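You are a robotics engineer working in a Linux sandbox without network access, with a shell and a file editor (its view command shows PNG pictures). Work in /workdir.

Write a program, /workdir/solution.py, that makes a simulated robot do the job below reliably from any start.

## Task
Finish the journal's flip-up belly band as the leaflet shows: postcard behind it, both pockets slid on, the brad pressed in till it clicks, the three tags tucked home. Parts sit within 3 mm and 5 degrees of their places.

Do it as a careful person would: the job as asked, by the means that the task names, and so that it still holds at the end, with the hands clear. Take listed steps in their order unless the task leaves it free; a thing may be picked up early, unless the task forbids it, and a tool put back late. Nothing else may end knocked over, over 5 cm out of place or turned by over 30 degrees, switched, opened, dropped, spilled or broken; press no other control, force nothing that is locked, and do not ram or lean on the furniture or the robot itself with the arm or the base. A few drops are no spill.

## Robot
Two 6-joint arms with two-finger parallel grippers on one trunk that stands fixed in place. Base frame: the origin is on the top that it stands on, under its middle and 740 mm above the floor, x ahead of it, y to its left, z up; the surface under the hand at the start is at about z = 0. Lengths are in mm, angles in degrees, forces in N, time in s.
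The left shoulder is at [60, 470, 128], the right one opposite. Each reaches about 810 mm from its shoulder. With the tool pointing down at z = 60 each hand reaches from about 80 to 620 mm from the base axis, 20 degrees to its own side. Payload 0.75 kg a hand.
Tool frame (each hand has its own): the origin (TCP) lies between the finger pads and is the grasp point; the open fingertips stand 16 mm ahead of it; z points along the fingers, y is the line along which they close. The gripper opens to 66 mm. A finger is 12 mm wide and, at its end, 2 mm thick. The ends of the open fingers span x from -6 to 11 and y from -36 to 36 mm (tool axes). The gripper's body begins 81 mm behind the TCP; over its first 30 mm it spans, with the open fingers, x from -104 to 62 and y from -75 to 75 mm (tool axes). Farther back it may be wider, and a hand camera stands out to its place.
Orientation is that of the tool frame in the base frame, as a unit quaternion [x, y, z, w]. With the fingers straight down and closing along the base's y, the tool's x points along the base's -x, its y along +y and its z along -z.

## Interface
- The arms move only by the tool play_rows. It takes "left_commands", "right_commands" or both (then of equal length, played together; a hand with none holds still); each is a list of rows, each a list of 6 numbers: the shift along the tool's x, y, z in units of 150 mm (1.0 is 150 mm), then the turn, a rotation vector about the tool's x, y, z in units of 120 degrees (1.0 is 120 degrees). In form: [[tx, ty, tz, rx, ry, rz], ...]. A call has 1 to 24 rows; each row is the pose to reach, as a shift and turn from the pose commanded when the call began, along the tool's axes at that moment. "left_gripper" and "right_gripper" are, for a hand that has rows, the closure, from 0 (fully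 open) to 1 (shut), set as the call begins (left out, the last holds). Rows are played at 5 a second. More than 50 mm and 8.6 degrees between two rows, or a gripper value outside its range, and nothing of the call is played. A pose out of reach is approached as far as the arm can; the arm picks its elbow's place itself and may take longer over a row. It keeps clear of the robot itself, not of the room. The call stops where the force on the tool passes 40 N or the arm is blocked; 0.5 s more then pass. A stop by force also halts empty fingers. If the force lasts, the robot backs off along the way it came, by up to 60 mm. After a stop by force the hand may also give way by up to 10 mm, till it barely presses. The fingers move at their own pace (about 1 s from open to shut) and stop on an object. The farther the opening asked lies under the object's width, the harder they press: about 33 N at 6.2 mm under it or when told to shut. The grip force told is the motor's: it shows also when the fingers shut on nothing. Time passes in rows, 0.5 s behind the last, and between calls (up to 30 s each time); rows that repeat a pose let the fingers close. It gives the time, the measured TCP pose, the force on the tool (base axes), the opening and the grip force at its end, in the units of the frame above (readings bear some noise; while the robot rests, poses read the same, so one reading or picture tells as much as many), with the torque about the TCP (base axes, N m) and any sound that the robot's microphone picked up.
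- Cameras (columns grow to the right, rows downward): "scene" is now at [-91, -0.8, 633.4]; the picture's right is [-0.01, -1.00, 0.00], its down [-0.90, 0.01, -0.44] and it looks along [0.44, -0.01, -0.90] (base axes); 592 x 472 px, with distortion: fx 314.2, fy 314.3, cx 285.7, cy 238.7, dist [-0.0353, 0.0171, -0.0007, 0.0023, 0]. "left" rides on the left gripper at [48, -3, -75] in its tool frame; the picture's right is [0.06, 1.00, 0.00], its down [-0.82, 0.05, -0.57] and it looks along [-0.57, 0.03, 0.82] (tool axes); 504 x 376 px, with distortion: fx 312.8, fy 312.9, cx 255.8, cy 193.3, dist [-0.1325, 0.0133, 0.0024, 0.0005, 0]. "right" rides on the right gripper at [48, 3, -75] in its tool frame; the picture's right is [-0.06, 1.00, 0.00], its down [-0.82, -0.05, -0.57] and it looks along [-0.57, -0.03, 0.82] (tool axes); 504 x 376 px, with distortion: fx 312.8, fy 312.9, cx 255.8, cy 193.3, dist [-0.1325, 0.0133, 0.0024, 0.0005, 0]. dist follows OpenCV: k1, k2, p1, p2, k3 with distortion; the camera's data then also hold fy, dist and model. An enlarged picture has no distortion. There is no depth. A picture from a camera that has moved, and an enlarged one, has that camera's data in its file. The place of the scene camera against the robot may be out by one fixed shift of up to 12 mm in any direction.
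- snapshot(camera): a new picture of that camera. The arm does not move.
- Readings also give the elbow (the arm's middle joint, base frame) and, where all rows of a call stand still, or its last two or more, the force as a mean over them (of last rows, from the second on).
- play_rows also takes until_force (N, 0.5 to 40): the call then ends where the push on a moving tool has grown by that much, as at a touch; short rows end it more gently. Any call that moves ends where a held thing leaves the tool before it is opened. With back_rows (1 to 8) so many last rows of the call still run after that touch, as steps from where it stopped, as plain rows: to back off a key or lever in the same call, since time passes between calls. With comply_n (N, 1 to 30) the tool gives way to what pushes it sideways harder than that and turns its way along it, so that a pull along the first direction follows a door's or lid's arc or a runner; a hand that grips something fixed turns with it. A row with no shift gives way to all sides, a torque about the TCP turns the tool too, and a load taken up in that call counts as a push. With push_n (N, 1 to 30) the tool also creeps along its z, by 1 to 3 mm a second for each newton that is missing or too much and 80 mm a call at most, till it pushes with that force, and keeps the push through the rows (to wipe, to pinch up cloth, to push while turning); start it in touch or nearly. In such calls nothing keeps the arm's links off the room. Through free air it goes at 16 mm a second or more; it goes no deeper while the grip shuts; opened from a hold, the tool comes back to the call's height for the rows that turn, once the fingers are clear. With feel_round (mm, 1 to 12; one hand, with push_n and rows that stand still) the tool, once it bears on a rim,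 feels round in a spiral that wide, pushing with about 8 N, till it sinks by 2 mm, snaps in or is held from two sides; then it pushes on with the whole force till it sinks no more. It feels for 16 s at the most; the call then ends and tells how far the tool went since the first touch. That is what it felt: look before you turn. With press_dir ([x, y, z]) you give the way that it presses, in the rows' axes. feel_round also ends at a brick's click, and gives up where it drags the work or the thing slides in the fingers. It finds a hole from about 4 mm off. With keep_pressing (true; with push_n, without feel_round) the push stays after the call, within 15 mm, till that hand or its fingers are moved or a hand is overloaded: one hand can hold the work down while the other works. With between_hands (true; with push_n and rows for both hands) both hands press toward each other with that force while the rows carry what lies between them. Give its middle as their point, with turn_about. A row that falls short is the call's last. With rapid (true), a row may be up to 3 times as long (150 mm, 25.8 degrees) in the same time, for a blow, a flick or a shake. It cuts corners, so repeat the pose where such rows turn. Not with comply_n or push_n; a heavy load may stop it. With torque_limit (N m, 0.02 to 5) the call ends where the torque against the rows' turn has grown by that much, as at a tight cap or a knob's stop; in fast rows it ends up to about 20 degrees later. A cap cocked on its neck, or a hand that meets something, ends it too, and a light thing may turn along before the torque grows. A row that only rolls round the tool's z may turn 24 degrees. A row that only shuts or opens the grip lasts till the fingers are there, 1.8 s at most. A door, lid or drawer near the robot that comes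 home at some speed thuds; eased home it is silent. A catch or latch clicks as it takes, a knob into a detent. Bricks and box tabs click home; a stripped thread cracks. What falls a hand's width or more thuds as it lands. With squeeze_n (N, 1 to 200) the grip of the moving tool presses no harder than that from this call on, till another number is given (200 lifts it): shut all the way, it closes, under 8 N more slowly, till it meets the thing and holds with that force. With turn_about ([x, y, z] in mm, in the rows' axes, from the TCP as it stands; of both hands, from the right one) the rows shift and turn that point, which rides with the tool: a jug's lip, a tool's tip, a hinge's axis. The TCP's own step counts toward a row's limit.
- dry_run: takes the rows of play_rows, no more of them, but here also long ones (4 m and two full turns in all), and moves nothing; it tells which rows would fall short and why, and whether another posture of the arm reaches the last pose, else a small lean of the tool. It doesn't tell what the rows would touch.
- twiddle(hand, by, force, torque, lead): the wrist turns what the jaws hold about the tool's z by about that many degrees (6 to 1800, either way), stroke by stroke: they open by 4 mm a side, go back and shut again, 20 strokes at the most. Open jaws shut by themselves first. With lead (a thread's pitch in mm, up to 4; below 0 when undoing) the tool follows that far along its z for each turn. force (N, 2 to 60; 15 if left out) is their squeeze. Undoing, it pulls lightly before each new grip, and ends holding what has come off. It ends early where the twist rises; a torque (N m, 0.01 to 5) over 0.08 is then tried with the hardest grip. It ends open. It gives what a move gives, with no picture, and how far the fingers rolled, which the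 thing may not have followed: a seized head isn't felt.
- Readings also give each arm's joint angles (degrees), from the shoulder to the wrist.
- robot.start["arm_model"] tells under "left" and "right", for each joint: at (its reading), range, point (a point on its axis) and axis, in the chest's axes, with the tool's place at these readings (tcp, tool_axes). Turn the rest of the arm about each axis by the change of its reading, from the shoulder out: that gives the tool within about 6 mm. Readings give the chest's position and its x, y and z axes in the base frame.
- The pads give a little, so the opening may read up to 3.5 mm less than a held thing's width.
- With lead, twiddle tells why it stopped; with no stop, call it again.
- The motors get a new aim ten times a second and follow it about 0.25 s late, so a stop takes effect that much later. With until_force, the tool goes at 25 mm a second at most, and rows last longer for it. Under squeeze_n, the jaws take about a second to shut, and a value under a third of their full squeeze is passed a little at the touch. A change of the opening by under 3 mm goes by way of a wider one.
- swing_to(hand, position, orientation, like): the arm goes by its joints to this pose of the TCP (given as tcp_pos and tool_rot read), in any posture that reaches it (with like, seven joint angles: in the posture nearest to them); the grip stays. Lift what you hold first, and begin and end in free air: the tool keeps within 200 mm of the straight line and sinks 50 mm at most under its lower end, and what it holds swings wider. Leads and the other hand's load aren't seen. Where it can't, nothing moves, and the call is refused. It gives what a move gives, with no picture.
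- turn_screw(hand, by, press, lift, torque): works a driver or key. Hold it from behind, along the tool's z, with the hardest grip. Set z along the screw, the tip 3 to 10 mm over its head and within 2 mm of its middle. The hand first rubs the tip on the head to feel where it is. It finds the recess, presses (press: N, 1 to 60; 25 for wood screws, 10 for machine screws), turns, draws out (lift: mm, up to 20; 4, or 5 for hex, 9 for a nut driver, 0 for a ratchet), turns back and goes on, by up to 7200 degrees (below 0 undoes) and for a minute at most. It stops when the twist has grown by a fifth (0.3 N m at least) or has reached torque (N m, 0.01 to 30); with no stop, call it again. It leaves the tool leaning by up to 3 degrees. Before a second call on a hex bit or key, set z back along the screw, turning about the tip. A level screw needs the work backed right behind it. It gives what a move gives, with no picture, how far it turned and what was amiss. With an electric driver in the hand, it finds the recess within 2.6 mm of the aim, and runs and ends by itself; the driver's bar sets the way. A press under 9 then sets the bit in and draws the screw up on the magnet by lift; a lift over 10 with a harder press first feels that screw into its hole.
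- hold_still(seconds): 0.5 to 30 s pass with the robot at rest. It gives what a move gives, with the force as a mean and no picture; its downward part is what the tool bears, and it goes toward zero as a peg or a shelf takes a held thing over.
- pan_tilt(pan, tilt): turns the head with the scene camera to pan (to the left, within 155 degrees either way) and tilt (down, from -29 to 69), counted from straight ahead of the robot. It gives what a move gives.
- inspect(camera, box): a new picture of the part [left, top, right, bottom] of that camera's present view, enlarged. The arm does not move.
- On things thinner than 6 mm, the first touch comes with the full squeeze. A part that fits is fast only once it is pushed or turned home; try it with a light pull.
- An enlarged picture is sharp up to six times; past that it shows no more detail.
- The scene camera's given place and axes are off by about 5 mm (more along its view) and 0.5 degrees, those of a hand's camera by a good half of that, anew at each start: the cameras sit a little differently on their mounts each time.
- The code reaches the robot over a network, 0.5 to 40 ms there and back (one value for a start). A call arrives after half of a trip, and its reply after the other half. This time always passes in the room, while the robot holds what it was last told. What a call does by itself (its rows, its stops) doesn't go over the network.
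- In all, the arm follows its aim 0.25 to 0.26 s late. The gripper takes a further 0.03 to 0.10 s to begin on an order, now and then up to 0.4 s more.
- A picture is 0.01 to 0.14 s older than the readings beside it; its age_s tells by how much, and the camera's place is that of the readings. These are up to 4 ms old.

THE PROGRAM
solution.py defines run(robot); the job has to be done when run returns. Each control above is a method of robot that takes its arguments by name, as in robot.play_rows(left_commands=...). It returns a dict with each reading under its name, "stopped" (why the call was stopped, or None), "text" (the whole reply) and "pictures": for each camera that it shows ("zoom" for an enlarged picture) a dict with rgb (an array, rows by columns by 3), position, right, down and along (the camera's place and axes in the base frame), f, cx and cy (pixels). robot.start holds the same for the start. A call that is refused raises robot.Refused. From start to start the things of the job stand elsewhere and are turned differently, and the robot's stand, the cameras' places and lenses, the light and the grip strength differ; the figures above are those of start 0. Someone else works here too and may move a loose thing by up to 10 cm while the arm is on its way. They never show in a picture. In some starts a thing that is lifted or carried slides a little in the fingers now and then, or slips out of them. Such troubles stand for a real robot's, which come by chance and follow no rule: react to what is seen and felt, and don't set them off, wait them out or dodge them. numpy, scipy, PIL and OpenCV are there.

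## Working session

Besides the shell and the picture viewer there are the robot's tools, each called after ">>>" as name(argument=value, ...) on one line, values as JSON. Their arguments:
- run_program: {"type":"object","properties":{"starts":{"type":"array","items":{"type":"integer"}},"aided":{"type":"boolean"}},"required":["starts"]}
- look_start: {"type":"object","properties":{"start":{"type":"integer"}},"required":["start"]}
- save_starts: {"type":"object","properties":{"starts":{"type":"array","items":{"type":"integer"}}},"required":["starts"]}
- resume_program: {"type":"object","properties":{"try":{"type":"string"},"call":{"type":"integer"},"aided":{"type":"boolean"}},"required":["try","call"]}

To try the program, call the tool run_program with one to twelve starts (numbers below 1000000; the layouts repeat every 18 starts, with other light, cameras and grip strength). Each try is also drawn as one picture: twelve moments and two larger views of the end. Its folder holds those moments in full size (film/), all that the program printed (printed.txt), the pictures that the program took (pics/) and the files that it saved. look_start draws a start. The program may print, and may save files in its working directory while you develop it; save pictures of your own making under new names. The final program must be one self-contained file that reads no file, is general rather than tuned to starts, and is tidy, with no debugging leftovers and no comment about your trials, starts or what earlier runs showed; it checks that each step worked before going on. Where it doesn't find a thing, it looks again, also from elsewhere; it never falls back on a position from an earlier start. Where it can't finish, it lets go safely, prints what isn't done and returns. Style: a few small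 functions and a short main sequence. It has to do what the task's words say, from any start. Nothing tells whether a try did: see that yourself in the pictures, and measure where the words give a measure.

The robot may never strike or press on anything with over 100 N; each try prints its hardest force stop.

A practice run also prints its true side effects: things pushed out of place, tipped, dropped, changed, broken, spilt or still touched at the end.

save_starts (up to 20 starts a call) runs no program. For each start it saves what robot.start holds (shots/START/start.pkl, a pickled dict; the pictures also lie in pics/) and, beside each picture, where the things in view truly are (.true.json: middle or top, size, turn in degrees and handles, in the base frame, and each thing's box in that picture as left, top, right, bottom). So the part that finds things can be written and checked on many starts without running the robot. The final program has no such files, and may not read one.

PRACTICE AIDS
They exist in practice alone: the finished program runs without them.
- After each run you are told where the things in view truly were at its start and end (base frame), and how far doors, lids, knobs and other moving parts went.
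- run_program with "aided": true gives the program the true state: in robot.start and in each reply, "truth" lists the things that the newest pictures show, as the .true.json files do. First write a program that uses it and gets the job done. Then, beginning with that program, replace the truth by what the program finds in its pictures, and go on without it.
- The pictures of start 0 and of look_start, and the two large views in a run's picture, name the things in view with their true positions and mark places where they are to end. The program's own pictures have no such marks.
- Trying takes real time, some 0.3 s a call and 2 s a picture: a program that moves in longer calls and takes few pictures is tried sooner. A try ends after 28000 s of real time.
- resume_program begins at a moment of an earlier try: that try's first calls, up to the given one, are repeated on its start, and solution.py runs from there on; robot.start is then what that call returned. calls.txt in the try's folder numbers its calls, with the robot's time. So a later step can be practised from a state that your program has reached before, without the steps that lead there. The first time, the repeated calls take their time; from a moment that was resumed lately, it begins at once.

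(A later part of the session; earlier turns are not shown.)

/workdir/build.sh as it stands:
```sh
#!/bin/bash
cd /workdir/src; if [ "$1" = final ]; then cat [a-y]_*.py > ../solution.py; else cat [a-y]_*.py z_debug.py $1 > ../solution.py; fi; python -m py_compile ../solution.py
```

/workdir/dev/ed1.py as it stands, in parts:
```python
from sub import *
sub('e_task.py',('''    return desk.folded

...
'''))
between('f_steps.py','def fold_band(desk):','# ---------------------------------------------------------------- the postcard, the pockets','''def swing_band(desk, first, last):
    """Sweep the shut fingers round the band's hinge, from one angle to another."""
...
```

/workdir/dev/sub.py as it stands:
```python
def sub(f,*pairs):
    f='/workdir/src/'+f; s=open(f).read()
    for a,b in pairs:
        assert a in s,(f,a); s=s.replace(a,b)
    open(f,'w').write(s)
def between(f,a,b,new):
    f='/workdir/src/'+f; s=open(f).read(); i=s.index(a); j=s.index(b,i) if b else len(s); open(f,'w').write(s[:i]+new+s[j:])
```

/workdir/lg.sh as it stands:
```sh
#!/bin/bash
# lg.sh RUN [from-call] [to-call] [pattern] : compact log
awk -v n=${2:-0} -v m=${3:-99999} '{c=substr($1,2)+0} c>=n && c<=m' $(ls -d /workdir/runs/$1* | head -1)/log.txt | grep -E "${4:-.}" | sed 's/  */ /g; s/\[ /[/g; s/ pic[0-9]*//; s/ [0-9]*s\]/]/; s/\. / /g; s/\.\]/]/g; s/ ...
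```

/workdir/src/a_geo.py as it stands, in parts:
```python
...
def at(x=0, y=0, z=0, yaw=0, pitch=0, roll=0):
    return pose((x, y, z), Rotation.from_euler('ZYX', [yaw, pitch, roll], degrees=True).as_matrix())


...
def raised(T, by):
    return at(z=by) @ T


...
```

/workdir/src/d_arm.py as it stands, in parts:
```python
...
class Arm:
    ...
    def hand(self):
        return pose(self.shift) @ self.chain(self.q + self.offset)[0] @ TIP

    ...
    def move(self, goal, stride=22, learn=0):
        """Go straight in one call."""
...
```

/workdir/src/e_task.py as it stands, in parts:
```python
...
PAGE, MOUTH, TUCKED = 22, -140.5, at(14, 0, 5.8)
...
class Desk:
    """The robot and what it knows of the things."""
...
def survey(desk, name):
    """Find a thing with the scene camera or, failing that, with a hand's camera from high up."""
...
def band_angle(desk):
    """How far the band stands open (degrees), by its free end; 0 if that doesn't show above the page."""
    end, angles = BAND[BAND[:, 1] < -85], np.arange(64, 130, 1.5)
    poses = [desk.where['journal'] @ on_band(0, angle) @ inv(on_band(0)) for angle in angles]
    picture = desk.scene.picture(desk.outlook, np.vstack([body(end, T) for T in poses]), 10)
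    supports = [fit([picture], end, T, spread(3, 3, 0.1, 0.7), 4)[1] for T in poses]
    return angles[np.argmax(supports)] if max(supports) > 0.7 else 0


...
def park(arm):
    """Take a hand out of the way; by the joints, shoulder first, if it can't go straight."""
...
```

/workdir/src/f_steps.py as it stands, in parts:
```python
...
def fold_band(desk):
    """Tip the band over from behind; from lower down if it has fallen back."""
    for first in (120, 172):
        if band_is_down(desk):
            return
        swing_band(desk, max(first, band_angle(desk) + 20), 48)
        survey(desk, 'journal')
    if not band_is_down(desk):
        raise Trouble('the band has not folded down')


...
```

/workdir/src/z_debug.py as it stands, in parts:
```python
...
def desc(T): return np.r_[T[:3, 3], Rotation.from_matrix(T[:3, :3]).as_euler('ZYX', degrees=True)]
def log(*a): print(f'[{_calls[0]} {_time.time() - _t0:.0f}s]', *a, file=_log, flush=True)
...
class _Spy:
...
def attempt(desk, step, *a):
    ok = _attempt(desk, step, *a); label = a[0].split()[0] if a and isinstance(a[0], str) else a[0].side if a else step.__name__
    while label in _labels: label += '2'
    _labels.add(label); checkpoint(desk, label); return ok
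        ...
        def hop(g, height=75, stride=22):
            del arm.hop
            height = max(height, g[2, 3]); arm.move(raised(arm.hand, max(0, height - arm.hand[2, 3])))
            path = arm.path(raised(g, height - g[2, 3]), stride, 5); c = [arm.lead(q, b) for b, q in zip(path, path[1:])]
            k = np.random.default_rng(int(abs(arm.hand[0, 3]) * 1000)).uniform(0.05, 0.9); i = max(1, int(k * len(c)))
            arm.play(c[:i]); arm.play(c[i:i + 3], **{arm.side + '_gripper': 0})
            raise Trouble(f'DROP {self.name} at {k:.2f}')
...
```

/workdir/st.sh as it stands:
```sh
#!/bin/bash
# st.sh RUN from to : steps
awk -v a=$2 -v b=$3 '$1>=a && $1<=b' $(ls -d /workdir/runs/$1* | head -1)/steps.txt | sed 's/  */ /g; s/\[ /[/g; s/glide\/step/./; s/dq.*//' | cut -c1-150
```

```bash
cd /workdir; for s in 162 165 170 172 174 177; do echo == $s; ./lg.sh 056_start$s 1 999 'ANGLE|leaflet|PRINT the' ; done
```

```text
== 162
[37] ANGLE 95.5 true 97.0 11011000111010111134676110000000000000000000
[53] ANGLE 82.0 true 97.0 10111101114377701001010000100000000000000000
[69] ANGLE 73.0 true 74.5 10024477000000000001010000100000000000000000
[85] ANGLE 101.5 true 74.5 10011000011111110213377788100000000000000000
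[101] ANGLE 112.0 true 74.5 11000111000111101112210133666781920100001000
[117] ANGLE 121.0 true 74.5 10000011000000111012201001000243666668999921
[119] ANGLE 122.5 true 74.5 20100011111011001001202010110144666668899921
[136] ANGLE 0 true 74.5 00000000000000000011100000000000000000000000
== 165
[37] ANGLE 97.0 true 97.0 22222222312323333344678820010000000000000000
[53] ANGLE 79.0 true 81.6 23322233437661011131232111010000000000000000
[69] ANGLE 71.5 true 71.8 22347811000000012220221110010000000000000000
[85] ANGLE 94.0 true 95.8 32222223322322234346877201110000000000000000
[101] ANGLE 107.5 true 95.8 22221222232312342224343466788921100100000000
[117] ANGLE 119.5 true 95.8 22222222223222233422423443313665577889999999
[119] ANGLE 119.5 true 95.8 22222322123222233322323343233565578889999999
[136] ANGLE 0 true 95.8 00000000010000011131221111010000000000000000
== 170
[38] ANGLE 95.5 true 97.0 00000011011210232232688710000000011010110111
[56] ANGLE 73.0 true 75.1 10111188100001222122200000000001110010011111
[73] ANGLE 0 true 54.6 00000000000000332122210000000001101100011111
[90] ANGLE 91.0 true 91.8 00000110011111323883301000000000111000101111
[107] ANGLE 103.0 true 104.6 00000000001111221222221136877120111000000111
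[124] ANGLE 119.5 true 116.8 00000000001100222233111012311117787778211111
[126] ANGLE 113.5 true 116.8 00000000000100221222120103211117787777211111
[141] true belly band leaflet [525.0, 261.0, 133.0] -90.0 0 [0.0, 265.0]
[144] ANGLE 0 true -0.0 00000000000000012022000000001000000000000101
== 172
[37] ANGLE 97.0 true 97.0 10011111111223333234579910000000000000000000
[53] ANGLE 82.0 true 82.6 11111433343671000000000000000000000000000000
[69] ANGLE 73.0 true 72.6 11234670000000000000000000000000000000000000
[85] ANGLE 98.5 true 98.4 12111110111123334333467910000000000000000000
[101] ANGLE 109.0 true 98.4 11111111111111111123333333577999100000000000
[117] ANGLE 118.0 true 98.4 11101111111101111111221122233343666999999997
[119] ANGLE 118.0 true 98.4 11101111111111111111222012242343666999999997
[136] ANGLE 0 true 98.4 00000000000000000000000000000000000000000000
== 174
[37] ANGLE 0 true 97.0 11323333333333333333656211110101110000000000
[53] ANGLE 83.5 true 97.0 22323323333668100000000000000000100000000000
[69] ANGLE 73.0 true 73.7 32334671000000000000000001100101100001000000
[85] ANGLE 97.0 true 73.7 11222333332333344333668201110000000000000000
[101] ANGLE 107.5 true 73.7 11111122333333332333343446677711100100000000
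[117] ANGLE 118.0 true 73.7 01111111111423343223323332334455677799989888
[119] ANGLE 119.5 true 73.7 21111111021423333223323332344455677789998888
[136] ANGLE 0 true 73.7 00000000000000000000000000000100110001000000
== 177
[37] ANGLE 98.5 true 97.0 12112102233323324334668811111111111212211111
[54] ANGLE 77.5 true 78.1 22123244772223113211000011001211100111111212
[71] ANGLE 67.0 true 68.5 35870211112212213210000011011111111112121111
[87] ANGLE 94.0 true 94.1 11112113332222331367881111111111010112211111
[103] ANGLE 104.5 true 103.2 01111111122333222222333777792122101212222222
[120] ANGLE 119.5 true 117.6 10101111211111101102221223222376567789999399
[122] ANGLE 121.0 true 117.6 00100112212211121122212223223376767889993999
[137] true belly band leaflet [559.0, 224.0, 133.0] -97.0 0 [0.0, 265.0]
[140] ANGLE 0 true -0.0 11121001211112333222200000000012433333311121
```

```bash
cd /workdir/dev; python - <<'E'
from sub import *
sub('e_task.py',("if max(supports) > 0.7 else 0","if max(supports) > 0.55 else 0"))
sub('f_steps.py',("band_angle(desk) + 20","band_angle(desk) + 17"))
E
cd ..; cat src/x2.py src/x3.py; ./build.sh x2.py
```

```text
DROPS = ['postcard', 'rose pocket', 'blue pocket', 'brad', 'kraft tag', 'striped tag', 'dotted tag']

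DROPS = ['brad'] * 3; STEPS = ['postcard', 'band', 'rose pocket', 'blue pocket', 'brad']
_a2 = attempt
def attempt(*a): return _a2(*a) or _a2(*a)
```

>>> run_program(starts=[180,182,184,187,188,191,194,195,196,197], aided=true)

```text
start 180: the program ran to its end; ended at 1111 s after 1047 calls; force stops 0; side effects: none; picture: runs/057_start180/film.png
truly, at the start (base frame, mm): open journal middle [281.0, 88.0, 14.0], turned -102.0 degrees; fern postcard middle [219.0, -160.0, 20.0], turned -95.0 degrees; rose pocket middle [383.0, -143.0, 20.0], turned -95.0 degrees; blue pocket middle [303.0, -136.0, 20.0], turned -95.0 degrees; kraft button tag middle [388.0, -249.0, 20.0], turned -95.0 degrees; striped button tag middle [330.0, -244.0, 20.0], turned -95.0 degrees; dotted button tag middle [273.0, -239.0, 20.0], turned -95.0 degrees; brass brad middle [200.0, -258.0, 20.0], turned -95.0 degrees; belly band middle [382.0, 5.0, 132.0], turned to 97.0 degrees (shut 0.0, open 150.0); ephemera board middle [298.0, -196.0, 10.0], turned -95.0 degrees; belly band leaflet middle [571.0, 194.0, 133.0], turned -93.0 degrees
truly, at the end (base frame, mm): open journal middle [281.0, 88.0, 14.0], turned -102.0 degrees; fern postcard middle [274.0, 29.0, 27.0], turned -102.0 degrees; rose pocket middle [319.0, 19.0, 29.0], turned -102.0 degrees; blue pocket middle [231.0, 38.0, 29.0], turned -102.0 degrees; kraft button tag middle [316.0, 5.0, 35.0], turned -102.0 degrees; striped button tag middle [228.0, 24.0, 35.0], turned -102.0 degrees; dotted button tag middle [240.0, 184.0, 27.0], turned -103.0 degrees; brass brad middle [177.0, 49.0, 29.0], turned -101.0 degrees; pink toddler t-shirt middle [338.0, 555.0, 23.0]; ephemera board middle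 [291.0, -234.0, 10.0], turned -93.0 degrees; belly band middle [268.0, 30.0, 28.0], turned to -0.0 degrees (shut 0.0, open 150.0)
truly, parts that move: belly band turns from 0 (shut) to 150 (open) degrees: 97 at the start, -0 to 97 on the way, -0 at the end
DROP postcard at 0.31
DROP rose pocket at 0.86
DROP blue pocket at 0.49
DROP brad at 0.32
DROP kraft tag at 0.48
DROP striped tag at 0.39
the striped tag is not in the fingers
the right hand has met something
DROP dotted tag at 0.69
The belly band is finished.
END fern -0.8,0.4,0,0; rose -0.4,1.5,0,0; blue -0.7,1.5,0,0; brass -0.2,0.4,0,0; kraft -0.1,1.5,0,0; striped -0.4,1.5,0,0; dotted -0.1,-0.1,0,-1 calls 1046

start 182: the program ran to its end; ended at 1007 s after 970 calls; force stops 0; side effects: none; picture: runs/057_start182/film.png
truly, at the start (base frame, mm): open journal middle [214.0, 77.0, 14.0], turned -106.0 degrees; fern postcard middle [168.0, -175.0, 20.0], turned -90.0 degrees; rose pocket middle [330.0, -145.0, 20.0], turned -90.0 degrees; blue pocket middle [250.0, -145.0, 20.0], turned -90.0 degrees; kraft button tag middle [344.0, -250.0, 20.0], turned -90.0 degrees; striped button tag middle [286.0, -250.0, 20.0], turned -90.0 degrees; dotted button tag middle [228.0, -250.0, 20.0], turned -90.0 degrees; brass brad middle [157.0, -275.0, 20.0], turned -90.0 degrees; belly band middle [309.0, -14.0, 132.0], turned to 97.0 degrees (shut 0.0, open 150.0); ephemera board middle [250.0, -205.0, 10.0], turned -90.0 degrees; belly band leaflet middle [522.0, 237.0, 133.0], turned -88.0 degrees
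truly, at the end (base frame, mm): open journal middle [269.0, 61.0, 14.0], turned -107.0 degrees; fern postcard middle [256.0, 2.0, 27.0], turned -107.0 degrees; rose pocket middle [299.0, -11.0, 29.0], turned -107.0 degrees; blue pocket middle [214.0, 16.0, 29.0], turned -107.0 degrees; kraft button tag middle [294.0, -24.0, 35.0], turned -107.0 degrees; striped button tag middle [210.0, 3.0, 35.0], turned -108.0 degrees; dotted button tag middle [238.0, 161.0, 27.0], turned -108.0 degrees; brass brad middle [162.0, 31.0, 29.0], turned -111.0 degrees; pink toddler t-shirt middle [288.0, 555.0, 23.0]; ephemera board middle [250.0, -205.0, 10.0], turned -90.0 degrees; belly band leaflet middle [522.0, 237.0, 133.0], turned -88.0 degrees
truly, parts that move: belly band turns from 0 (shut) to 150 (open) degrees: 97 at the start, -0 to 100.7 on the way, -0 at the end
DROP postcard at 0.09
DROP rose pocket at 0.59
DROP blue pocket at 0.34
DROP brad at 0.22
DROP kraft tag at 0.52
DROP striped tag at 0.42
DROP dotted tag at 0.63
The belly band is finished.
END fern 0.2,-0.2,0,0; rose 0.1,-0.3,0,0; blue -0.9,0.6,0,0; brass -0.0,0.4,0,0; kraft -0.0,-1.2,0,0; striped -1.3,0.5,0,-1; dotted -1.3,1.1,0,-1 calls 969

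start 184: the program ran to its end; ended at 145 s after 111 calls; force stops 0; side effects: none; picture: runs/057_start184/film.png
truly, at the start (base frame, mm): open journal middle [248.0, 86.0, 14.0], turned -93.0 degrees; fern postcard middle [175.0, -188.0, 20.0], turned -85.0 degrees; rose pocket middle [334.0, -145.0, 20.0], turned -85.0 degrees; blue pocket middle [254.0, -152.0, 20.0], turned -85.0 degrees; kraft button tag middle [357.0, -248.0, 20.0], turned -85.0 degrees; striped button tag middle [299.0, -253.0, 20.0], turned -85.0 degrees; dotted button tag middle [241.0, -258.0, 20.0], turned -85.0 degrees; brass brad middle [173.0, -289.0, 20.0], turned -85.0 degrees; belly band middle [361.0, 20.0, 132.0], turned to 97.0 degrees (shut 0.0, open 150.0); belly band leaflet middle [501.0, 211.0, 133.0], turned -93.0 degrees; ephemera board middle [259.0, -211.0, 10.0], turned -85.0 degrees
truly, at the end (base frame, mm): open journal middle [188.0, 87.0, 14.0], turned -93.0 degrees; fern postcard middle [175.0, -188.0, 20.0], turned -85.0 degrees; rose pocket middle [334.0, -145.0, 20.0], turned -85.0 degrees; blue pocket middle [254.0, -152.0, 20.0], turned -85.0 degrees; kraft button tag middle [357.0, -248.0, 20.0], turned -85.0 degrees; striped button tag middle [299.0, -253.0, 20.0], turned -85.0 degrees; dotted button tag middle [241.0, -258.0, 20.0], turned -85.0 degrees; brass brad middle [173.0, -289.0, 20.0], turned -85.0 degrees; pink toddler t-shirt middle [288.0, 556.0, 23.0]; ephemera board middle [259.0, -211.0, 10.0], turned -85.0 degrees; belly band leaflet middle [501.0, 211.0, 133.0], turned -93.0 degrees; belly band middle [308.0, 20.0, 131.0], turned to 101.1 degrees (shut 0.0, open 150.0)
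truly, parts that move: belly band turns from 0 (shut) to 150 (open) degrees: 97 at the start, 97 to 101.1 on the way, 101.1 at the end
the journal has been moved
the left arm was stopped (out of reach)
the left arm was stopped (out of reach)
the left arm was stopped (out of reach)
the left arm was stopped (out of reach)
the left arm was stopped (out of reach)
the left arm was stopped (out of reach)
Not done: postcard, band, rose pocket, blue pocket, brad, kraft tag, striped tag, dotted tag
END fern -; rose -; blue -; brass -; kraft -; striped -; dotted - calls 110

start 187: the program ran to its end; ended at 1445 s after 966 calls; force stops 0; side effects: none; picture: runs/057_start187/film.png
truly, at the start (base frame, mm): open journal middle [223.0, 71.0, 14.0], turned -95.0 degrees; fern postcard middle [168.0, -175.0, 20.0], turned -90.0 degrees; rose pocket middle [330.0, -145.0, 20.0], turned -90.0 degrees; blue pocket middle [250.0, -145.0, 20.0], turned -90.0 degrees; kraft button tag middle [344.0, -250.0, 20.0], turned -90.0 degrees; striped button tag middle [286.0, -250.0, 20.0], turned -90.0 degrees; dotted button tag middle [228.0, -250.0, 20.0], turned -90.0 degrees; brass brad middle [142.0, -238.0, 19.0], turned 175.0 degrees; belly band middle [335.0, 1.0, 132.0], turned to 97.0 degrees (shut 0.0, open 150.0); ephemera board middle [250.0, -205.0, 10.0], turned -90.0 degrees; belly band leaflet middle [504.0, 215.0, 133.0], turned -90.0 degrees
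truly, at the end (base frame, mm): open journal middle [255.0, 77.0, 14.0], turned -96.0 degrees; fern postcard middle [253.0, 16.0, 27.0], turned -96.0 degrees; rose pocket middle [298.0, 12.0, 29.0], turned -96.0 degrees; blue pocket middle [208.0, 21.0, 29.0], turned -96.0 degrees; kraft button tag middle [344.0, -250.0, 20.0], turned -90.0 degrees; striped button tag middle [286.0, -250.0, 20.0], turned -90.0 degrees; dotted button tag middle [228.0, -250.0, 20.0], turned -90.0 degrees; brass brad middle [117.0, -7.0, 8.0], turned 82.0 degrees; pink toddler t-shirt middle [288.0, 556.0, 23.0]; ephemera board middle [250.0, -205.0, 10.0], turned -90.0 degrees; belly band leaflet middle [504.0, 215.0, 133.0], turned -90.0 degrees; belly band middle [248.0, 17.0, 28.0], turned to -0.0 degrees (shut 0.0, open 150.0)
truly, parts that move: belly band turns from 0 (shut) to 150 (open) degrees: 97 at the start, -0 to 99.9 on the way, -0 at the end
DROP postcard at 0.44
DROP rose pocket at 0.38
the rose pocket is not where it was
the right hand has met something
the rose pocket is not where it was
DROP blue pocket at 0.48
DROP brad at 0.84
the brad is not to be seen
the right hand has met something
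the brad is not to be seen
the brad is not to be seen
the brad is not to be seen
Not done: brad, kraft tag, striped tag, dotted tag
END fern 0.9,-0.6,0,0; rose 0.1,-0.4,0,0; blue 0.6,-0.9,0,0; brass -; kraft -; striped -; dotted - calls 965

start 188: the program ran to its end; ended at 1305 s after 1047 calls; force stops 0; side effects: none; picture: runs/057_start188/film.png
truly, at the start (base frame, mm): open journal middle [247.0, 94.0, 14.0], turned -61.0 degrees; fern postcard middle [181.0, -182.0, 20.0], turned -88.0 degrees; rose pocket middle [341.0, -146.0, 20.0], turned -88.0 degrees; blue pocket middle [262.0, -149.0, 20.0], turned -88.0 degrees; kraft button tag middle [359.0, -250.0, 20.0], turned -88.0 degrees; striped button tag middle [301.0, -253.0, 20.0], turned -88.0 degrees; dotted button tag middle [243.0, -255.0, 20.0], turned -88.0 degrees; brass brad middle [173.0, -282.0, 20.0], turned -88.0 degrees; belly band middle [378.0, 98.0, 132.0], turned to 97.0 degrees (shut 0.0, open 150.0); ephemera board middle [264.0, -209.0, 10.0], turned -88.0 degrees; belly band leaflet middle [525.0, 260.0, 133.0], turned -90.0 degrees
truly, at the end (base frame, mm): open journal middle [257.0, 101.0, 14.0], turned -61.0 degrees; fern postcard middle [290.0, 50.0, 27.0], turned -62.0 degrees; rose pocket middle [330.0, 72.0, 29.0], turned -61.0 degrees; blue pocket middle [250.0, 29.0, 29.0], turned -61.0 degrees; kraft button tag middle [360.0, -250.0, 20.0], turned -88.0 degrees; striped button tag middle [302.0, -252.0, 20.0], turned -88.0 degrees; dotted button tag middle [244.0, -255.0, 20.0], turned -88.0 degrees; brass brad middle [7.0, -237.0, 8.0], turned -118.0 degrees; pink toddler t-shirt middle [288.0, 556.0, 23.0]; ephemera board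 middle [264.0, -209.0, 10.0], turned -88.0 degrees; belly band leaflet middle [525.0, 260.0, 133.0], turned -90.0 degrees; belly band middle [285.0, 48.0, 28.0], turned to -0.0 degrees (shut 0.0, open 150.0)
truly, parts that move: belly band turns from 0 (shut) to 150 (open) degrees: 97 at the start, -0 to 98.4 on the way, -0 at the end
DROP postcard at 0.71
DROP rose pocket at 0.26
the rose pocket is not where it was
DROP blue pocket at 0.69
DROP brad at 0.50
the journal is not where it was
the right hand has met something
the right hand has met something
the right hand has met something
the right hand has met something
Not done: brad, kraft tag, striped tag, dotted tag
END fern 0.6,-0.9,0,-1; rose 0.8,-0.2,0,0; blue -0.4,-1.0,0,0; brass -; kraft -; striped -; dotted - calls 1046

start 191: the program ran to its end; ended at 1086 s after 1009 calls; force stops 0; side effects: none; picture: runs/057_start191/film.png
truly, at the start (base frame, mm): open journal middle [234.0, 56.0, 14.0], turned -85.0 degrees; fern postcard middle [181.0, -174.0, 20.0], turned -92.0 degrees; rose pocket middle [344.0, -149.0, 20.0], turned -92.0 degrees; blue pocket middle [264.0, -146.0, 20.0], turned -92.0 degrees; kraft button tag middle [355.0, -254.0, 20.0], turned -92.0 degrees; striped button tag middle [297.0, -253.0, 20.0], turned -92.0 degrees; dotted button tag middle [239.0, -251.0, 20.0], turned -92.0 degrees; brass brad middle [167.0, -273.0, 20.0], turned -92.0 degrees; belly band middle [355.0, 6.0, 132.0], turned to 97.0 degrees (shut 0.0, open 150.0); ephemera board middle [262.0, -206.0, 10.0], turned -92.0 degrees; belly band leaflet middle [519.0, 227.0, 133.0], turned -92.0 degrees
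truly, at the end (base frame, mm): open journal middle [236.0, 59.0, 14.0], turned -85.0 degrees; fern postcard middle [245.0, 1.0, 27.0], turned -85.0 degrees; rose pocket middle [291.0, 4.0, 29.0], turned -84.0 degrees; blue pocket middle [201.0, -3.0, 29.0], turned -86.0 degrees; kraft button tag middle [291.0, -10.0, 35.0], turned -85.0 degrees; striped button tag middle [202.0, -17.0, 35.0], turned -87.0 degrees; dotted button tag middle [169.0, 140.0, 27.0], turned -87.0 degrees; brass brad middle [147.0, -9.0, 29.0], turned -81.0 degrees; pink toddler t-shirt middle [288.0, 556.0, 23.0]; ephemera board middle [262.0, -206.0, 10.0], turned -92.0 degrees; belly band leaflet middle [519.0, 227.0, 133.0], turned -92.0 degrees
truly, parts that move: belly band turns from 0 (shut) to 150 (open) degrees: 97 at the start, -0 to 97 on the way, -0 at the end
DROP postcard at 0.25
DROP rose pocket at 0.06
DROP blue pocket at 0.25
DROP brad at 0.79
DROP kraft tag at 0.32
DROP striped tag at 0.56
DROP dotted tag at 0.56
The belly band is finished.
END fern -1.4,-1.1,0,0; rose -0.4,-0.0,0,1; blue -1.3,-0.3,0,-1; brass -0.0,-0.6,0,0; kraft -0.5,-1.2,0,0; striped -1.3,-0.5,0,-2; dotted -1.2,0.3,0,-2 calls 1008

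start 194: the program ran to its end; ended at 1173 s after 1108 calls; force stops 0; side effects: none; picture: runs/057_start194/film.png
truly, at the start (base frame, mm): open journal middle [219.0, 95.0, 14.0], turned -102.0 degrees; fern postcard middle [182.0, -162.0, 20.0], turned -90.0 degrees; rose pocket middle [344.0, -132.0, 20.0], turned -90.0 degrees; blue pocket middle [264.0, -132.0, 20.0], turned -90.0 degrees; kraft button tag middle [358.0, -237.0, 20.0], turned -90.0 degrees; striped button tag middle [300.0, -237.0, 20.0], turned -90.0 degrees; dotted button tag middle [242.0, -237.0, 20.0], turned -90.0 degrees; brass brad middle [163.0, -238.0, 19.0], turned -17.0 degrees; belly band middle [320.0, 12.0, 132.0], turned to 97.0 degrees (shut 0.0, open 150.0); ephemera board middle [264.0, -192.0, 10.0], turned -90.0 degrees; belly band leaflet middle [503.0, 237.0, 133.0], turned -92.0 degrees
truly, at the end (base frame, mm): open journal middle [253.0, 88.0, 14.0], turned -102.0 degrees; fern postcard middle [246.0, 29.0, 27.0], turned -102.0 degrees; rose pocket middle [291.0, 19.0, 29.0], turned -101.0 degrees; blue pocket middle [203.0, 37.0, 29.0], turned -103.0 degrees; kraft button tag middle [287.0, 5.0, 35.0], turned -102.0 degrees; striped button tag middle [200.0, 23.0, 35.0], turned -103.0 degrees; dotted button tag middle [212.0, 184.0, 27.0], turned -102.0 degrees; brass brad middle [149.0, 48.0, 29.0], turned 132.0 degrees; pink toddler t-shirt middle [288.0, 555.0, 23.0]; ephemera board middle [264.0, -192.0, 10.0], turned -90.0 degrees; belly band leaflet middle [503.0, 237.0, 133.0], turned -92.0 degrees; belly band middle [240.0, 29.0, 28.0], turned to -0.0 degrees (shut 0.0, open 150.0)
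truly, parts that move: belly band turns from 0 (shut) to 150 (open) degrees: 97 at the start, -0 to 98.7 on the way, -0 at the end
DROP postcard at 0.54
DROP rose pocket at 0.25
the right hand cannot reach [296. -53.  75.]
DROP blue pocket at 0.15
DROP brad at 0.39
DROP kraft tag at 0.46
DROP striped tag at 0.79
DROP dotted tag at 0.26
The belly band is finished.
END fern -0.8,0.4,0,0; rose -0.4,1.5,0,1; blue 0.3,1.7,0,-1; brass 0.7,0.6,0,0; kraft 0.1,0.5,0,0; striped 0.6,1.7,0,-1; dotted -0.1,-0.1,0,0 calls 1107

start 195: the program ran to its end; ended at 1078 s after 1007 calls; force stops 0; side effects: none; picture: runs/057_start195/film.png
truly, at the start (base frame, mm): open journal middle [277.0, 91.0, 14.0], turned -78.0 degrees; fern postcard middle [240.0, -165.0, 20.0], turned -94.0 degrees; rose pocket middle [404.0, -147.0, 20.0], turned -94.0 degrees; blue pocket middle [324.0, -141.0, 20.0], turned -94.0 degrees; kraft button tag middle [410.0, -252.0, 20.0], turned -94.0 degrees; striped button tag middle [353.0, -248.0, 20.0], turned -94.0 degrees; dotted button tag middle [295.0, -244.0, 20.0], turned -94.0 degrees; brass brad middle [222.0, -264.0, 20.0], turned -94.0 degrees; belly band middle [403.0, 57.0, 132.0], turned to 97.0 degrees (shut 0.0, open 150.0); ephemera board middle [320.0, -201.0, 10.0], turned -94.0 degrees; belly band leaflet middle [559.0, 196.0, 133.0], turned -96.0 degrees
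truly, at the end (base frame, mm): open journal middle [277.0, 92.0, 14.0], turned -78.0 degrees; fern postcard middle [295.0, 36.0, 27.0], turned -78.0 degrees; rose pocket middle [340.0, 44.0, 29.0], turned -77.0 degrees; blue pocket middle [250.0, 25.0, 29.0], turned -78.0 degrees; kraft button tag middle [343.0, 29.0, 35.0], turned -77.0 degrees; striped button tag middle [253.0, 12.0, 35.0], turned -77.0 degrees; dotted button tag middle [200.0, 163.0, 27.0], turned -79.0 degrees; brass brad middle [198.0, 13.0, 29.0], turned 30.0 degrees; pink toddler t-shirt middle [338.0, 556.0, 23.0]; ephemera board middle [319.0, -201.0, 10.0], turned -94.0 degrees; belly band middle [289.0, 33.0, 28.0], turned to -0.0 degrees (shut 0.0, open 150.0); belly band leaflet middle [559.0, 196.0, 133.0], turned -96.0 degrees
truly, parts that move: belly band turns from 0 (shut) to 150 (open) degrees: 97 at the start, -0 to 97 on the way, -0 at the end
DROP postcard at 0.26
DROP rose pocket at 0.17
DROP blue pocket at 0.62
DROP brad at 0.58
DROP kraft tag at 0.15
DROP striped tag at 0.16
DROP dotted tag at 0.55
The belly band is finished.
END fern -1.5,1.0,0,0; rose 0.0,1.6,0,1; blue -0.1,-0.3,0,0; brass 0.8,0.3,0,0; kraft 1.3,1.5,0,1; striped -0.7,-0.1,0,1; dotted -0.2,-0.6,0,-1 calls 1006

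start 196: the program ran to its end; ended at 1494 s after 1317 calls; force stops 0; side effects: none; picture: runs/057_start196/film.png
truly, at the start (base frame, mm): open journal middle [225.0, 76.0, 14.0], turned -106.0 degrees; fern postcard middle [178.0, -186.0, 20.0], turned -87.0 degrees; rose pocket middle [338.0, -147.0, 20.0], turned -87.0 degrees; blue pocket middle [258.0, -151.0, 20.0], turned -87.0 degrees; kraft button tag middle [358.0, -251.0, 20.0], turned -87.0 degrees; striped button tag middle [300.0, -254.0, 20.0], turned -87.0 degrees; dotted button tag middle [244.0, -256.0, 20.0], turned -84.0 degrees; brass brad middle [220.0, -297.0, 19.0], turned -138.0 degrees; belly band middle [322.0, -13.0, 132.0], turned to 97.0 degrees (shut 0.0, open 150.0); belly band leaflet middle [514.0, 260.0, 133.0], turned -87.0 degrees; ephemera board middle [262.0, -211.0, 10.0], turned -87.0 degrees
truly, at the end (base frame, mm): open journal middle [261.0, 63.0, 14.0], turned -106.0 degrees; fern postcard middle [250.0, 3.0, 27.0], turned -106.0 degrees; rose pocket middle [292.0, -9.0, 29.0], turned -106.0 degrees; blue pocket middle [207.0, 17.0, 29.0], turned -106.0 degrees; kraft button tag middle [289.0, -22.0, 35.0], turned -106.0 degrees; striped button tag middle [203.0, 3.0, 35.0], turned -106.0 degrees; dotted button tag middle [225.0, 162.0, 27.0], turned -106.0 degrees; brass brad middle [154.0, 31.0, 29.0], turned -70.0 degrees; pink toddler t-shirt middle [288.0, 555.0, 23.0]; ephemera board middle [262.0, -212.0, 10.0], turned -87.0 degrees; belly band leaflet middle [514.0, 260.0, 133.0], turned -87.0 degrees
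truly, parts that move: belly band turns from 0 (shut) to 150 (open) degrees: 97 at the start, -0 to 98.9 on the way, -0 at the end
DROP postcard at 0.40
DROP rose pocket at 0.11
the right arm was stopped (stopped in row 9 (right hand): the held thi
DROP brad at 0.66
the fingers do not get down to the brad
the fingers do not get down to the brad
the brad sits badly in the fingers
DROP kraft tag at 0.12
DROP striped tag at 0.22
DROP dotted tag at 0.56
The belly band is finished.
END fern 0.7,1.0,0,0; rose 0.7,-0.4,0,0; blue -0.9,0.8,0,0; brass 0.3,-0.0,0,0; kraft -0.0,0.3,0,0; striped -0.3,0.8,0,0; dotted 0.1,-1.9,0,0 calls 1316

start 197: the program ran to its end; ended at 1224 s after 1121 calls; force stops 0; side effects: none; picture: runs/057_start197/film.png
truly, at the start (base frame, mm): open journal middle [273.0, 76.0, 14.0], turned -84.0 degrees; fern postcard middle [222.0, -164.0, 20.0], turned -91.0 degrees; rose pocket middle [384.0, -137.0, 20.0], turned -91.0 degrees; blue pocket middle [304.0, -136.0, 20.0], turned -91.0 degrees; kraft button tag middle [396.0, -242.0, 20.0], turned -91.0 degrees; striped button tag middle [338.0, -241.0, 20.0], turned -91.0 degrees; dotted button tag middle [280.0, -240.0, 20.0], turned -91.0 degrees; brass brad middle [209.0, -264.0, 20.0], turned -91.0 degrees; belly band middle [395.0, 28.0, 132.0], turned to 97.0 degrees (shut 0.0, open 150.0); ephemera board middle [303.0, -196.0, 10.0], turned -91.0 degrees; belly band leaflet middle [574.0, 213.0, 133.0], turned -90.0 degrees
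truly, at the end (base frame, mm): open journal middle [274.0, 78.0, 14.0], turned -84.0 degrees; fern postcard middle [286.0, 20.0, 27.0], turned -84.0 degrees; rose pocket middle [329.0, 24.0, 29.0], turned -83.0 degrees; blue pocket middle [239.0, 15.0, 29.0], turned -85.0 degrees; kraft button tag middle [331.0, 10.0, 35.0], turned -83.0 degrees; striped button tag middle [240.0, 1.0, 35.0], turned -85.0 degrees; dotted button tag middle [205.0, 158.0, 27.0], turned -85.0 degrees; brass brad middle [186.0, 9.0, 29.0], turned 149.0 degrees; pink toddler t-shirt middle [338.0, 555.0, 23.0]; ephemera board middle [304.0, -196.0, 10.0], turned -91.0 degrees; folded toddler t-shirt middle [70.0, 760.0, 36.0], turned -89.0 degrees
truly, parts that move: belly band turns from 0 (shut) to 150 (open) degrees: 97 at the start, -0 to 97 on the way, -0 at the end
DROP postcard at 0.31
DROP rose pocket at 0.51
the right arm was stopped (stopped in row 7 (right hand): the held thi
the right arm was stopped (stopped in row 9 (right hand): the held thi
the rose pocket is not where it was
the rose pocket is not where it was
DROP blue pocket at 0.41
DROP brad at 0.63
DROP kraft tag at 0.38
DROP striped tag at 0.89
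DROP dotted tag at 0.79
The belly band is finished.
END fern -1.1,0.9,0,0; rose -0.5,-0.9,0,1; blue -1.0,-1.4,0,-1; brass -0.6,-0.7,0,0; kraft -0.4,-0.4,0,1; striped -1.0,-1.9,0,-1; dotted -1.5,-0.3,0,-1 calls 1120
```

```bash
cd /workdir; ./lg.sh 057_start184 30 80 'PRINT|WHERE|CHECK|true open|NOTE' | head -20; ./st.sh 057_start184 55 90 | head -24; echo; ./lg.sh 057_start187 440 9999 'PRINT|WHERE|CHECK|true brass|BRAD|PLAN' | head -70
```

```text
[33] true open journal [188.0, 87.0, 14.0] -93.0 0 [0.0, 28.0]
[36] PRINT the journal has been moved
[36] WHERE Trouble calibrate
[51] CHECKPOINT left
[62] CHECKPOINT right
[68] PRINT the left arm was stopped (out of reach)
[68] WHERE Trouble finish/make_room/move/_pl/play
[76] PRINT the left arm was stopped (out of reach)
[76] WHERE Trouble finish/make_room/move/_pl/play
57 r calibrate/move at [146.3 1.9 110.4 86.1 -14.4 -0.4] w 66.1 g 0 F [0.5 5.7 1.2]
58 r . at [146.4 2. 109.7 86.1 -14.6 -0.3] w 66.1 g 0 F [1.5 1.6 -0.1] err [0.7 -1.6 -0.6] 
60 r park/move at [189.2 -427.9 248.5 30.3 -0.2 0.5] w 66.1 g 0 F [0.9 0.1 -1.7]
65 l hop/move at [44.9 104.5 98.5 -3.9 -0.2 0.3] w 65.9 g 0 F [0.4 2.9 0.5]
66 l hop/move at [43.1 101.9 59. -3.8 -0.1 0.6] w 65.9 g 0 F [0.2 -0.7 1. ]
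69 l park/move at [44.3 106.3 71.5 -3.8 -0.2 1.4] w 65.9 g 0 F [-0.2 0.1 -2.6]
70 l park/move at [187.2 400.4 243.7 -30. 0.4 -1.4] w 65.9 g 0 F [0.5 -0.5 -2.6]
73 l hop/move at [44.6 100.7 100.1 -3.9 0.5 -0.1] w 65.9 g 0 F [-0.8 3.6 0.1]
74 l hop/move at [45. 101.6 59.7 -3.9 0.1 -0.1] w 65.9 g 0 F [0.3 -0.7 1.5]
77 l park/move at [44.5 104.2 69.2 -4.1 0.1 1. ] w 65.9 g 0 F [0.1 -1.2 -2.4]
78 l park/move at [185.5 402.4 244.9 -30.1 0.4 -1.3] w 65.9 g 0 F [-0.2 -1.3 -1.4]
81 l hop/move at [43.6 99.7 102. -4. 0.3 -0.2] w 65.9 g 0 F [0.2 4. -0.9]
82 l hop/move at [43.3 100.3 61.6 -3.8 0.3 -0.2] w 65.9 g 0 F [-0.4 -0.4 1.8]
85 l park/move at [42.7 104.3 71.1 -3.7 0.2 0.9] w 65.9 g 0 F [0.2 -0.5 -2.8]
86 l park/move at [186.3 400.5 245.9 -30.3 0.3 -1.1] w 65.9 g 0 F [0.5 -0.3 -2.9]
89 l hop/move at [43.2 103.9 99.7 -4.1 0.2 0.2] w 65.9 g 0 F [0.9 3. -0.3]
90 l hop/move at [42.8 99.9 59.8 -4.1 0.2 -0.1] w 65.9 g 0 F [-0.8 -0.8 2.4]

[449] PRINT DROP blue pocket at 0.48
[449] WHERE Trouble finish/place_part/thread_pocket/_ca/carry/hop
[557] CHECKPOINT blue
[568] CHECKPOINT postcard2
[577] CHECKPOINT rose2
[594] BRAD 2 sup 0.89 (array([140.3, -220.9, 16.5]), 179, -8)
[594] PLAN right take [140 -222 16 45 32 -1] put [168 -168 22 -45 -48 0] tilt 100
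[613] true brass brad [142.0, -228.0, 41.0] 173.0 180 [30.0, 51.0]
[617] true brass brad [167.0, -172.0, 35.0] 55.0 101 [22.0, 48.0]
[626] true brass brad [170.0, -166.0, 23.0] 56.0 92 [13.0, 32.0]
[640] BRAD 2 sup 0.89 (array([172.2, -161.1, 24.7]), 90, -45)
[640] PLAN right take [173 -162 23 135 -45 0] put [154 26 33 -50 45 0] tilt 0
[659] true brass brad [172.0, -164.0, 44.0] 52.0 91 [34.0, 53.0]
[663] PRINT DROP brad at 0.84
[663] WHERE Trouble finish/press_brad/_ca/carry/hop
[668] true brass brad [118.0, -9.0, 8.0] 80.0 92 [-3.0, 19.0]
[683] BRAD 2 sup 0.36 (array([146.8, 36.9, 17.8]), 8, 98)
[697] BRAD 2 sup 0.57 (array([124.5, -4.1, 11.4]), 94, -2)
[710] BRAD 2 sup 0.39 (array([341.3, 11.1, 28.3]), 85, -6)
[723] BRAD 2 sup 0.36 (array([222.5, 42.2, 7.4]), 83, 8)
[737] BRAD 2 sup 0.41 (array([261.7, 74.8, 5.1]), 86, 86)
[739] PRINT the brad is not to be seen
[739] WHERE Trouble finish/press_brad/pick_up_brad/find_brad
[755] BRAD 2 sup 0.92 (array([124.1, -3.5, 11 ]), 91, -5)
[755] PLAN right take [126 -4 9 175 -20 0] put [169 -168 21 135 -19 0] tilt 90
[766] PRINT the right hand has met something
[766] WHERE Trouble finish/press_brad/pick_up_brad/take/glide/step
[771] true brass brad [117.0, -7.0, 8.0] 82.0 92 [-3.0, 19.0]
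[788] BRAD 2 sup 0.70 (array([124.3, -0.3, 10.4]), 90, -7)
[801] BRAD 2 sup 0.31 (array([285 , 74.5, 24.6]), 86, 0)
[814] BRAD 2 sup 0.34 (array([332.7, 8.6, 31.9]), 25, -177)
[828] BRAD 2 sup 0.34 (array([263.6, 76.8, 10.5]), 122, 49)
[841] BRAD 2 sup 0.37 (array([310.1, 30.3, 1.1]), 169, 143)
[843] PRINT the brad is not to be seen
[843] WHERE Trouble finish/press_brad/pick_up_brad/find_brad
[861] BRAD 2 sup 0.59 (array([124.6, -0.5, 10.2]), 90, -7)
[874] BRAD 2 sup 0.37 (array([331.7, 8.2, 32.4]), 97, -92)
[887] BRAD 2 sup 0.31 (array([284.6, 73.7, 24.3]), 90, -6)
[901] BRAD 2 sup 0.35 (array([264.7, 89.8, 1.9]), 89, -7)
[904] PRINT the brad is not to be seen
[904] WHERE Trouble finish/press_brad/pick_up_brad/find_brad
[922] BRAD 2 sup 0.60 (array([135.4, 22.9, 10.7]), 90, -7)
[935] BRAD 2 sup 0.36 (array([336.1, 9.4, 33.2]), 91, -96)
[948] BRAD 2 sup 0.35 (array([281.9, 74.1, 25.3]), 91, -8)
[962] BRAD 2 sup 0.39 (array([265 , 91.6, 4.5]), 90, 177)
[965] PRINT the brad is not to be seen
[965] WHERE Trouble finish/press_brad/pick_up_brad/find_brad
[965] CHECKPOINT brad
[965] PRINT Not done: brad, kraft tag, striped tag, dotted tag
[965] PRINT END fern 0.9,-0.6,0,0; rose 0.1,-0.4,0,0; blue 0.6,-0.9,0,0; brass -; kraft -; striped -; dotted - calls 965
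```

View /workdir/runs/057_start187/film.png

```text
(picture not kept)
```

```bash
cd /workdir; cat > src/x5.py <<'E'
def _run(robot):
    desk = Desk(robot)
    attempt(desk, get_ready); attempt(desk, calibrate, desk.left)
    arm = desk.left
    for depth, u, v in (3, 0, 30), (6, 0, -30), (9, 0, 30), (6, -30, 0), (6, 25, -25), (12, 0, 20), (4.5, 0, -20):
        J = survey(desk, 'journal')
        touch = at(-45, 0, PAGE, 90)
        arm.hop(raised(J @ touch, 10))
        arm.move(raised(J @ touch, -depth), stride=4)
        z = arm.hand[2, 3]
        arm.move(raised(J @ at(u, v) @ touch, -depth), stride=4)
        h = desc(inv(J) @ arm.hand).round(1)
        park(arm)
        log('DRAG', depth, u, v, 'z', round(z, 1), 'hand', h[:4], 'got', desc(inv(J) @ survey(desk, 'journal')).round(1)[[0, 1, 3]], band_angle(desk))
E
./build.sh x5.py
```

```text
(no output)
```

>>> run_program(starts=[163,170,176], aided=true)

```text
start 163: the program ran to its end; ended at 152 s after 119 calls; force stops 0; side effects: none; picture: runs/058_start163/film.png
truly, at the start (base frame, mm): open journal middle [245.0, 65.0, 14.0], turned -91.0 degrees; fern postcard middle [168.0, -175.0, 20.0], turned -90.0 degrees; rose pocket middle [330.0, -145.0, 20.0], turned -90.0 degrees; blue pocket middle [250.0, -145.0, 20.0], turned -90.0 degrees; kraft button tag middle [344.0, -250.0, 20.0], turned -90.0 degrees; striped button tag middle [286.0, -250.0, 20.0], turned -90.0 degrees; dotted button tag middle [228.0, -250.0, 20.0], turned -90.0 degrees; brass brad middle [157.0, -275.0, 20.0], turned -90.0 degrees; pink toddler t-shirt middle [288.0, 555.0, 23.0]; belly band leaflet middle [507.0, 172.0, 133.0], turned -91.0 degrees; ephemera board middle [250.0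, -205.0, 10.0], turned -90.0 degrees; belly band middle [361.0, 4.0, 132.0], turned to 97.0 degrees (shut 0.0, open 150.0)
truly, at the end (base frame, mm): open journal middle [252.0, 57.0, 14.0], turned -91.0 degrees; fern postcard middle [168.0, -175.0, 20.0], turned -90.0 degrees; rose pocket middle [330.0, -145.0, 20.0], turned -90.0 degrees; blue pocket middle [250.0, -145.0, 20.0], turned -90.0 degrees; kraft button tag middle [344.0, -250.0, 20.0], turned -90.0 degrees; striped button tag middle [286.0, -250.0, 20.0], turned -90.0 degrees; dotted button tag middle [228.0, -250.0, 20.0], turned -90.0 degrees; brass brad middle [157.0, -275.0, 20.0], turned -90.0 degrees; pink toddler t-shirt middle [288.0, 555.0, 23.0]; ephemera board middle [250.0, -205.0, 10.0], turned -90.0 degrees; belly band leaflet middle [507.0, 172.0, 133.0], turned -91.0 degrees
truly, parts that move: belly band turns from 0 (shut) to 150 (open) degrees: 97 at the start, 97 to 100.2 on the way, 100.2 at the end
END fern -; rose -; blue -; brass -; kraft -; striped -; dotted - calls 118

start 170: the program ran to its end; ended at 151 s after 114 calls; force stops 0; side effects: none; picture: runs/058_start170/film.png
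truly, at the start (base frame, mm): open journal middle [247.0, 94.0, 14.0], turned -61.0 degrees; fern postcard middle [181.0, -182.0, 20.0], turned -88.0 degrees; rose pocket middle [341.0, -146.0, 20.0], turned -88.0 degrees; blue pocket middle [262.0, -149.0, 20.0], turned -88.0 degrees; kraft button tag middle [359.0, -250.0, 20.0], turned -88.0 degrees; striped button tag middle [301.0, -253.0, 20.0], turned -88.0 degrees; dotted button tag middle [243.0, -255.0, 20.0], turned -88.0 degrees; brass brad middle [173.0, -282.0, 20.0], turned -88.0 degrees; belly band middle [378.0, 98.0, 132.0], turned to 97.0 degrees (shut 0.0, open 150.0); ephemera board middle [264.0, -209.0, 10.0], turned -88.0 degrees; belly band leaflet middle [525.0, 260.0, 133.0], turned -90.0 degrees
truly, at the end (base frame, mm): open journal middle [244.0, 78.0, 14.0], turned -59.0 degrees; fern postcard middle [181.0, -182.0, 20.0], turned -88.0 degrees; rose pocket middle [341.0, -146.0, 20.0], turned -88.0 degrees; blue pocket middle [262.0, -149.0, 20.0], turned -88.0 degrees; kraft button tag middle [359.0, -250.0, 20.0], turned -88.0 degrees; striped button tag middle [301.0, -253.0, 20.0], turned -88.0 degrees; dotted button tag middle [243.0, -255.0, 20.0], turned -88.0 degrees; brass brad middle [173.0, -282.0, 20.0], turned -88.0 degrees; pink toddler t-shirt middle [288.0, 556.0, 23.0]; ephemera board middle [264.0, -209.0, 10.0], turned -88.0 degrees; belly band middle [377.0, 86.0, 131.0], turned to 98.0 degrees (shut 0.0, open 150.0); belly band leaflet middle [525.0, 260.0, 133.0], turned -90.0 degrees
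truly, parts that move: belly band turns from 0 (shut) to 150 (open) degrees: 97 at the start, 97 to 98 on the way, 98 at the end
END fern -; rose -; blue -; brass -; kraft -; striped -; dotted - calls 113

start 176: the program ran to its end; ended at 147 s after 114 calls; force stops 0; side effects: none; picture: runs/058_start176/film.png
truly, at the start (base frame, mm): open journal middle [219.0, 95.0, 14.0], turned -102.0 degrees; fern postcard middle [182.0, -162.0, 20.0], turned -90.0 degrees; rose pocket middle [344.0, -132.0, 20.0], turned -90.0 degrees; blue pocket middle [264.0, -132.0, 20.0], turned -90.0 degrees; kraft button tag middle [358.0, -237.0, 20.0], turned -90.0 degrees; striped button tag middle [300.0, -237.0, 20.0], turned -90.0 degrees; dotted button tag middle [242.0, -237.0, 20.0], turned -90.0 degrees; brass brad middle [163.0, -238.0, 19.0], turned -17.0 degrees; belly band middle [320.0, 12.0, 132.0], turned to 97.0 degrees (shut 0.0, open 150.0); belly band leaflet middle [503.0, 237.0, 133.0], turned -92.0 degrees; ephemera board middle [264.0, -192.0, 10.0], turned -90.0 degrees
truly, at the end (base frame, mm): open journal middle [232.0, 80.0, 14.0], turned -104.0 degrees; fern postcard middle [182.0, -162.0, 20.0], turned -90.0 degrees; rose pocket middle [344.0, -132.0, 20.0], turned -90.0 degrees; blue pocket middle [264.0, -132.0, 20.0], turned -90.0 degrees; kraft button tag middle [358.0, -237.0, 20.0], turned -90.0 degrees; striped button tag middle [300.0, -237.0, 20.0], turned -90.0 degrees; dotted button tag middle [242.0, -237.0, 20.0], turned -90.0 degrees; brass brad middle [163.0, -238.0, 19.0], turned -17.0 degrees; pink toddler t-shirt middle [288.0, 556.0, 23.0]; ephemera board middle [264.0, -192.0, 10.0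], turned -90.0 degrees; belly band leaflet middle [503.0, 237.0, 133.0], turned -92.0 degrees; belly band middle [273.0, 8.0, 121.0], turned to 63.4 degrees (shut 0.0, open 150.0)
truly, parts that move: belly band turns from 0 (shut) to 150 (open) degrees: 97 at the start, 63.4 to 97 on the way, 63.4 at the end
END fern -; rose -; blue -; brass -; kraft -; striped -; dotted - calls 113
```

```bash
cd /workdir; for s in 163 170 176; do echo == $s; ./lg.sh 058_start$s 1 999 'DRAG|PRINT the' ; done; ./st.sh 058_start163 36 75 | grep _run
```

```text
== 163
[52] DRAG 3 0 30 z 22.0 hand [-43.4 26.6 21.9 90.2] got [0.8 3.7 -0.4] 98.5
[63] DRAG 6 0 -30 z 21.9 hand [-43.9 -23.1 22.4 89.7] got [0 -1.8 0.3] 95.5
[74] DRAG 9 0 30 z 22.1 hand [-40.3 22.4 22.2 90.4] got [2.3 6.6 -0.8] 95.5
[85] DRAG 6 -30 0 z 22.1 hand [-69.1 0.6 22.8 89.9] got [-0.8 0.1 -0 ] 98.5
[96] DRAG 6 25 -25 z 21.8 hand [-25.6 -14.2 21.9 90 ] got [5.3 -2.4 0.3] 100.0
[107] DRAG 12 0 20 z 22.0 hand [-40.4 12.6 22.5 91 ] got [0.9 1.8 -0.2] 100.0
[118] DRAG 4.5 0 -20 z 22.0 hand [-44.8 -14.5 22.5 89.8] got [-0 -0.8 0.1] 97.0
== 170
[47] DRAG 3 0 30 z 22.6 hand [-43.1 18.8 22.9 90.4] got [0.1 1.1 -0.2] 95.5
[58] DRAG 6 0 -30 z 22.6 hand [-42.2 -17.8 23 89.3] got [1.8 -13.4 1.5] 97.0
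[69] DRAG 9 0 30 z 22.8 hand [-41.4 12.5 23.2 91.1] got [1.4 6.2 -0.5] 94.0
[80] DRAG 6 -30 0 z 22.6 hand [-68.3 0.2 23.9 89.9] got [-0.7 -0.1 0 ] 94.0
[91] DRAG 6 25 -25 z 22.7 hand [-20.2 -19.8 22.6 89.6] got [8.7 -6.1 1.1] 95.5
[102] DRAG 12 0 20 z 22.4 hand [-42.3 3.4 22.8 91 ] got [1.7 3.6 -0.3] 100.0
[113] DRAG 4.5 0 -20 z 22.7 hand [-42.1 -12.2 22.9 89.6] got [0.4 -2.1 0.3] 95.5
== 176
[47] DRAG 3 0 30 z 22.6 hand [-42.6 26.5 22.6 89.9] got [0.9 4.4 -0.6] 68.5
[58] DRAG 6 0 -30 z 22.3 hand [-44 -23.6 23.2 89.5] got [-0.1 -2.1 0.4] 68.5
[69] DRAG 9 0 30 z 22.5 hand [-39.9 24.8 22.7 90.6] got [2.1 9.3 -1.1] 67.0
[80] DRAG 6 -30 0 z 22.3 hand [-69.9 0.6 23.1 89.9] got [-0.7 0.1 -0 ] 67.0
[91] DRAG 6 25 -25 z 22.4 hand [-23.7 -15.5 22.7 89.8] got [6.8 -3.9 0.4] 65.5
[102] DRAG 12 0 20 z 22.6 hand [-38.6 16.7 23.3 90.5] got [3.1 9.2 -1 ] 64.0
[113] DRAG 4.5 0 -20 z 22.6 hand [-44.7 -14.8 23 89.8] got [-0 -0.8 0.1] 0
46 l _run/move at [246.3 105.9 22. -0.7 -0.1 0. ] w 65.3 g 0 F [-0.9 3.6 14.9]
47 l _run/move at [272.5 103.9 22. -0.4 0. -0.2] w 65.9 g 0 F [-7.2 4.6 7.6]
57 l _run/move at [250.2 104.8 21.9 -1.3 -0.2 -0. ] w 65.2 g 0 F [-3.1 3.6 19.7]
58 l _run/move at [226.7 104.3 22.5 -1.4 -1.2 -0.7] w 65.9 g 0 F [5.2 -3.2 5.6]
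68 l _run/move at [248.7 104.3 22.1 -0.6 -0.4 -0.2] w 65.9 g 0 F [-1.6 3.5 26.3]
69 l _run/move at [270.2 100. 22.2 -0.3 0.1 -0.8] w 65.9 g 0 F [-11.6 7.6 15.7]
```

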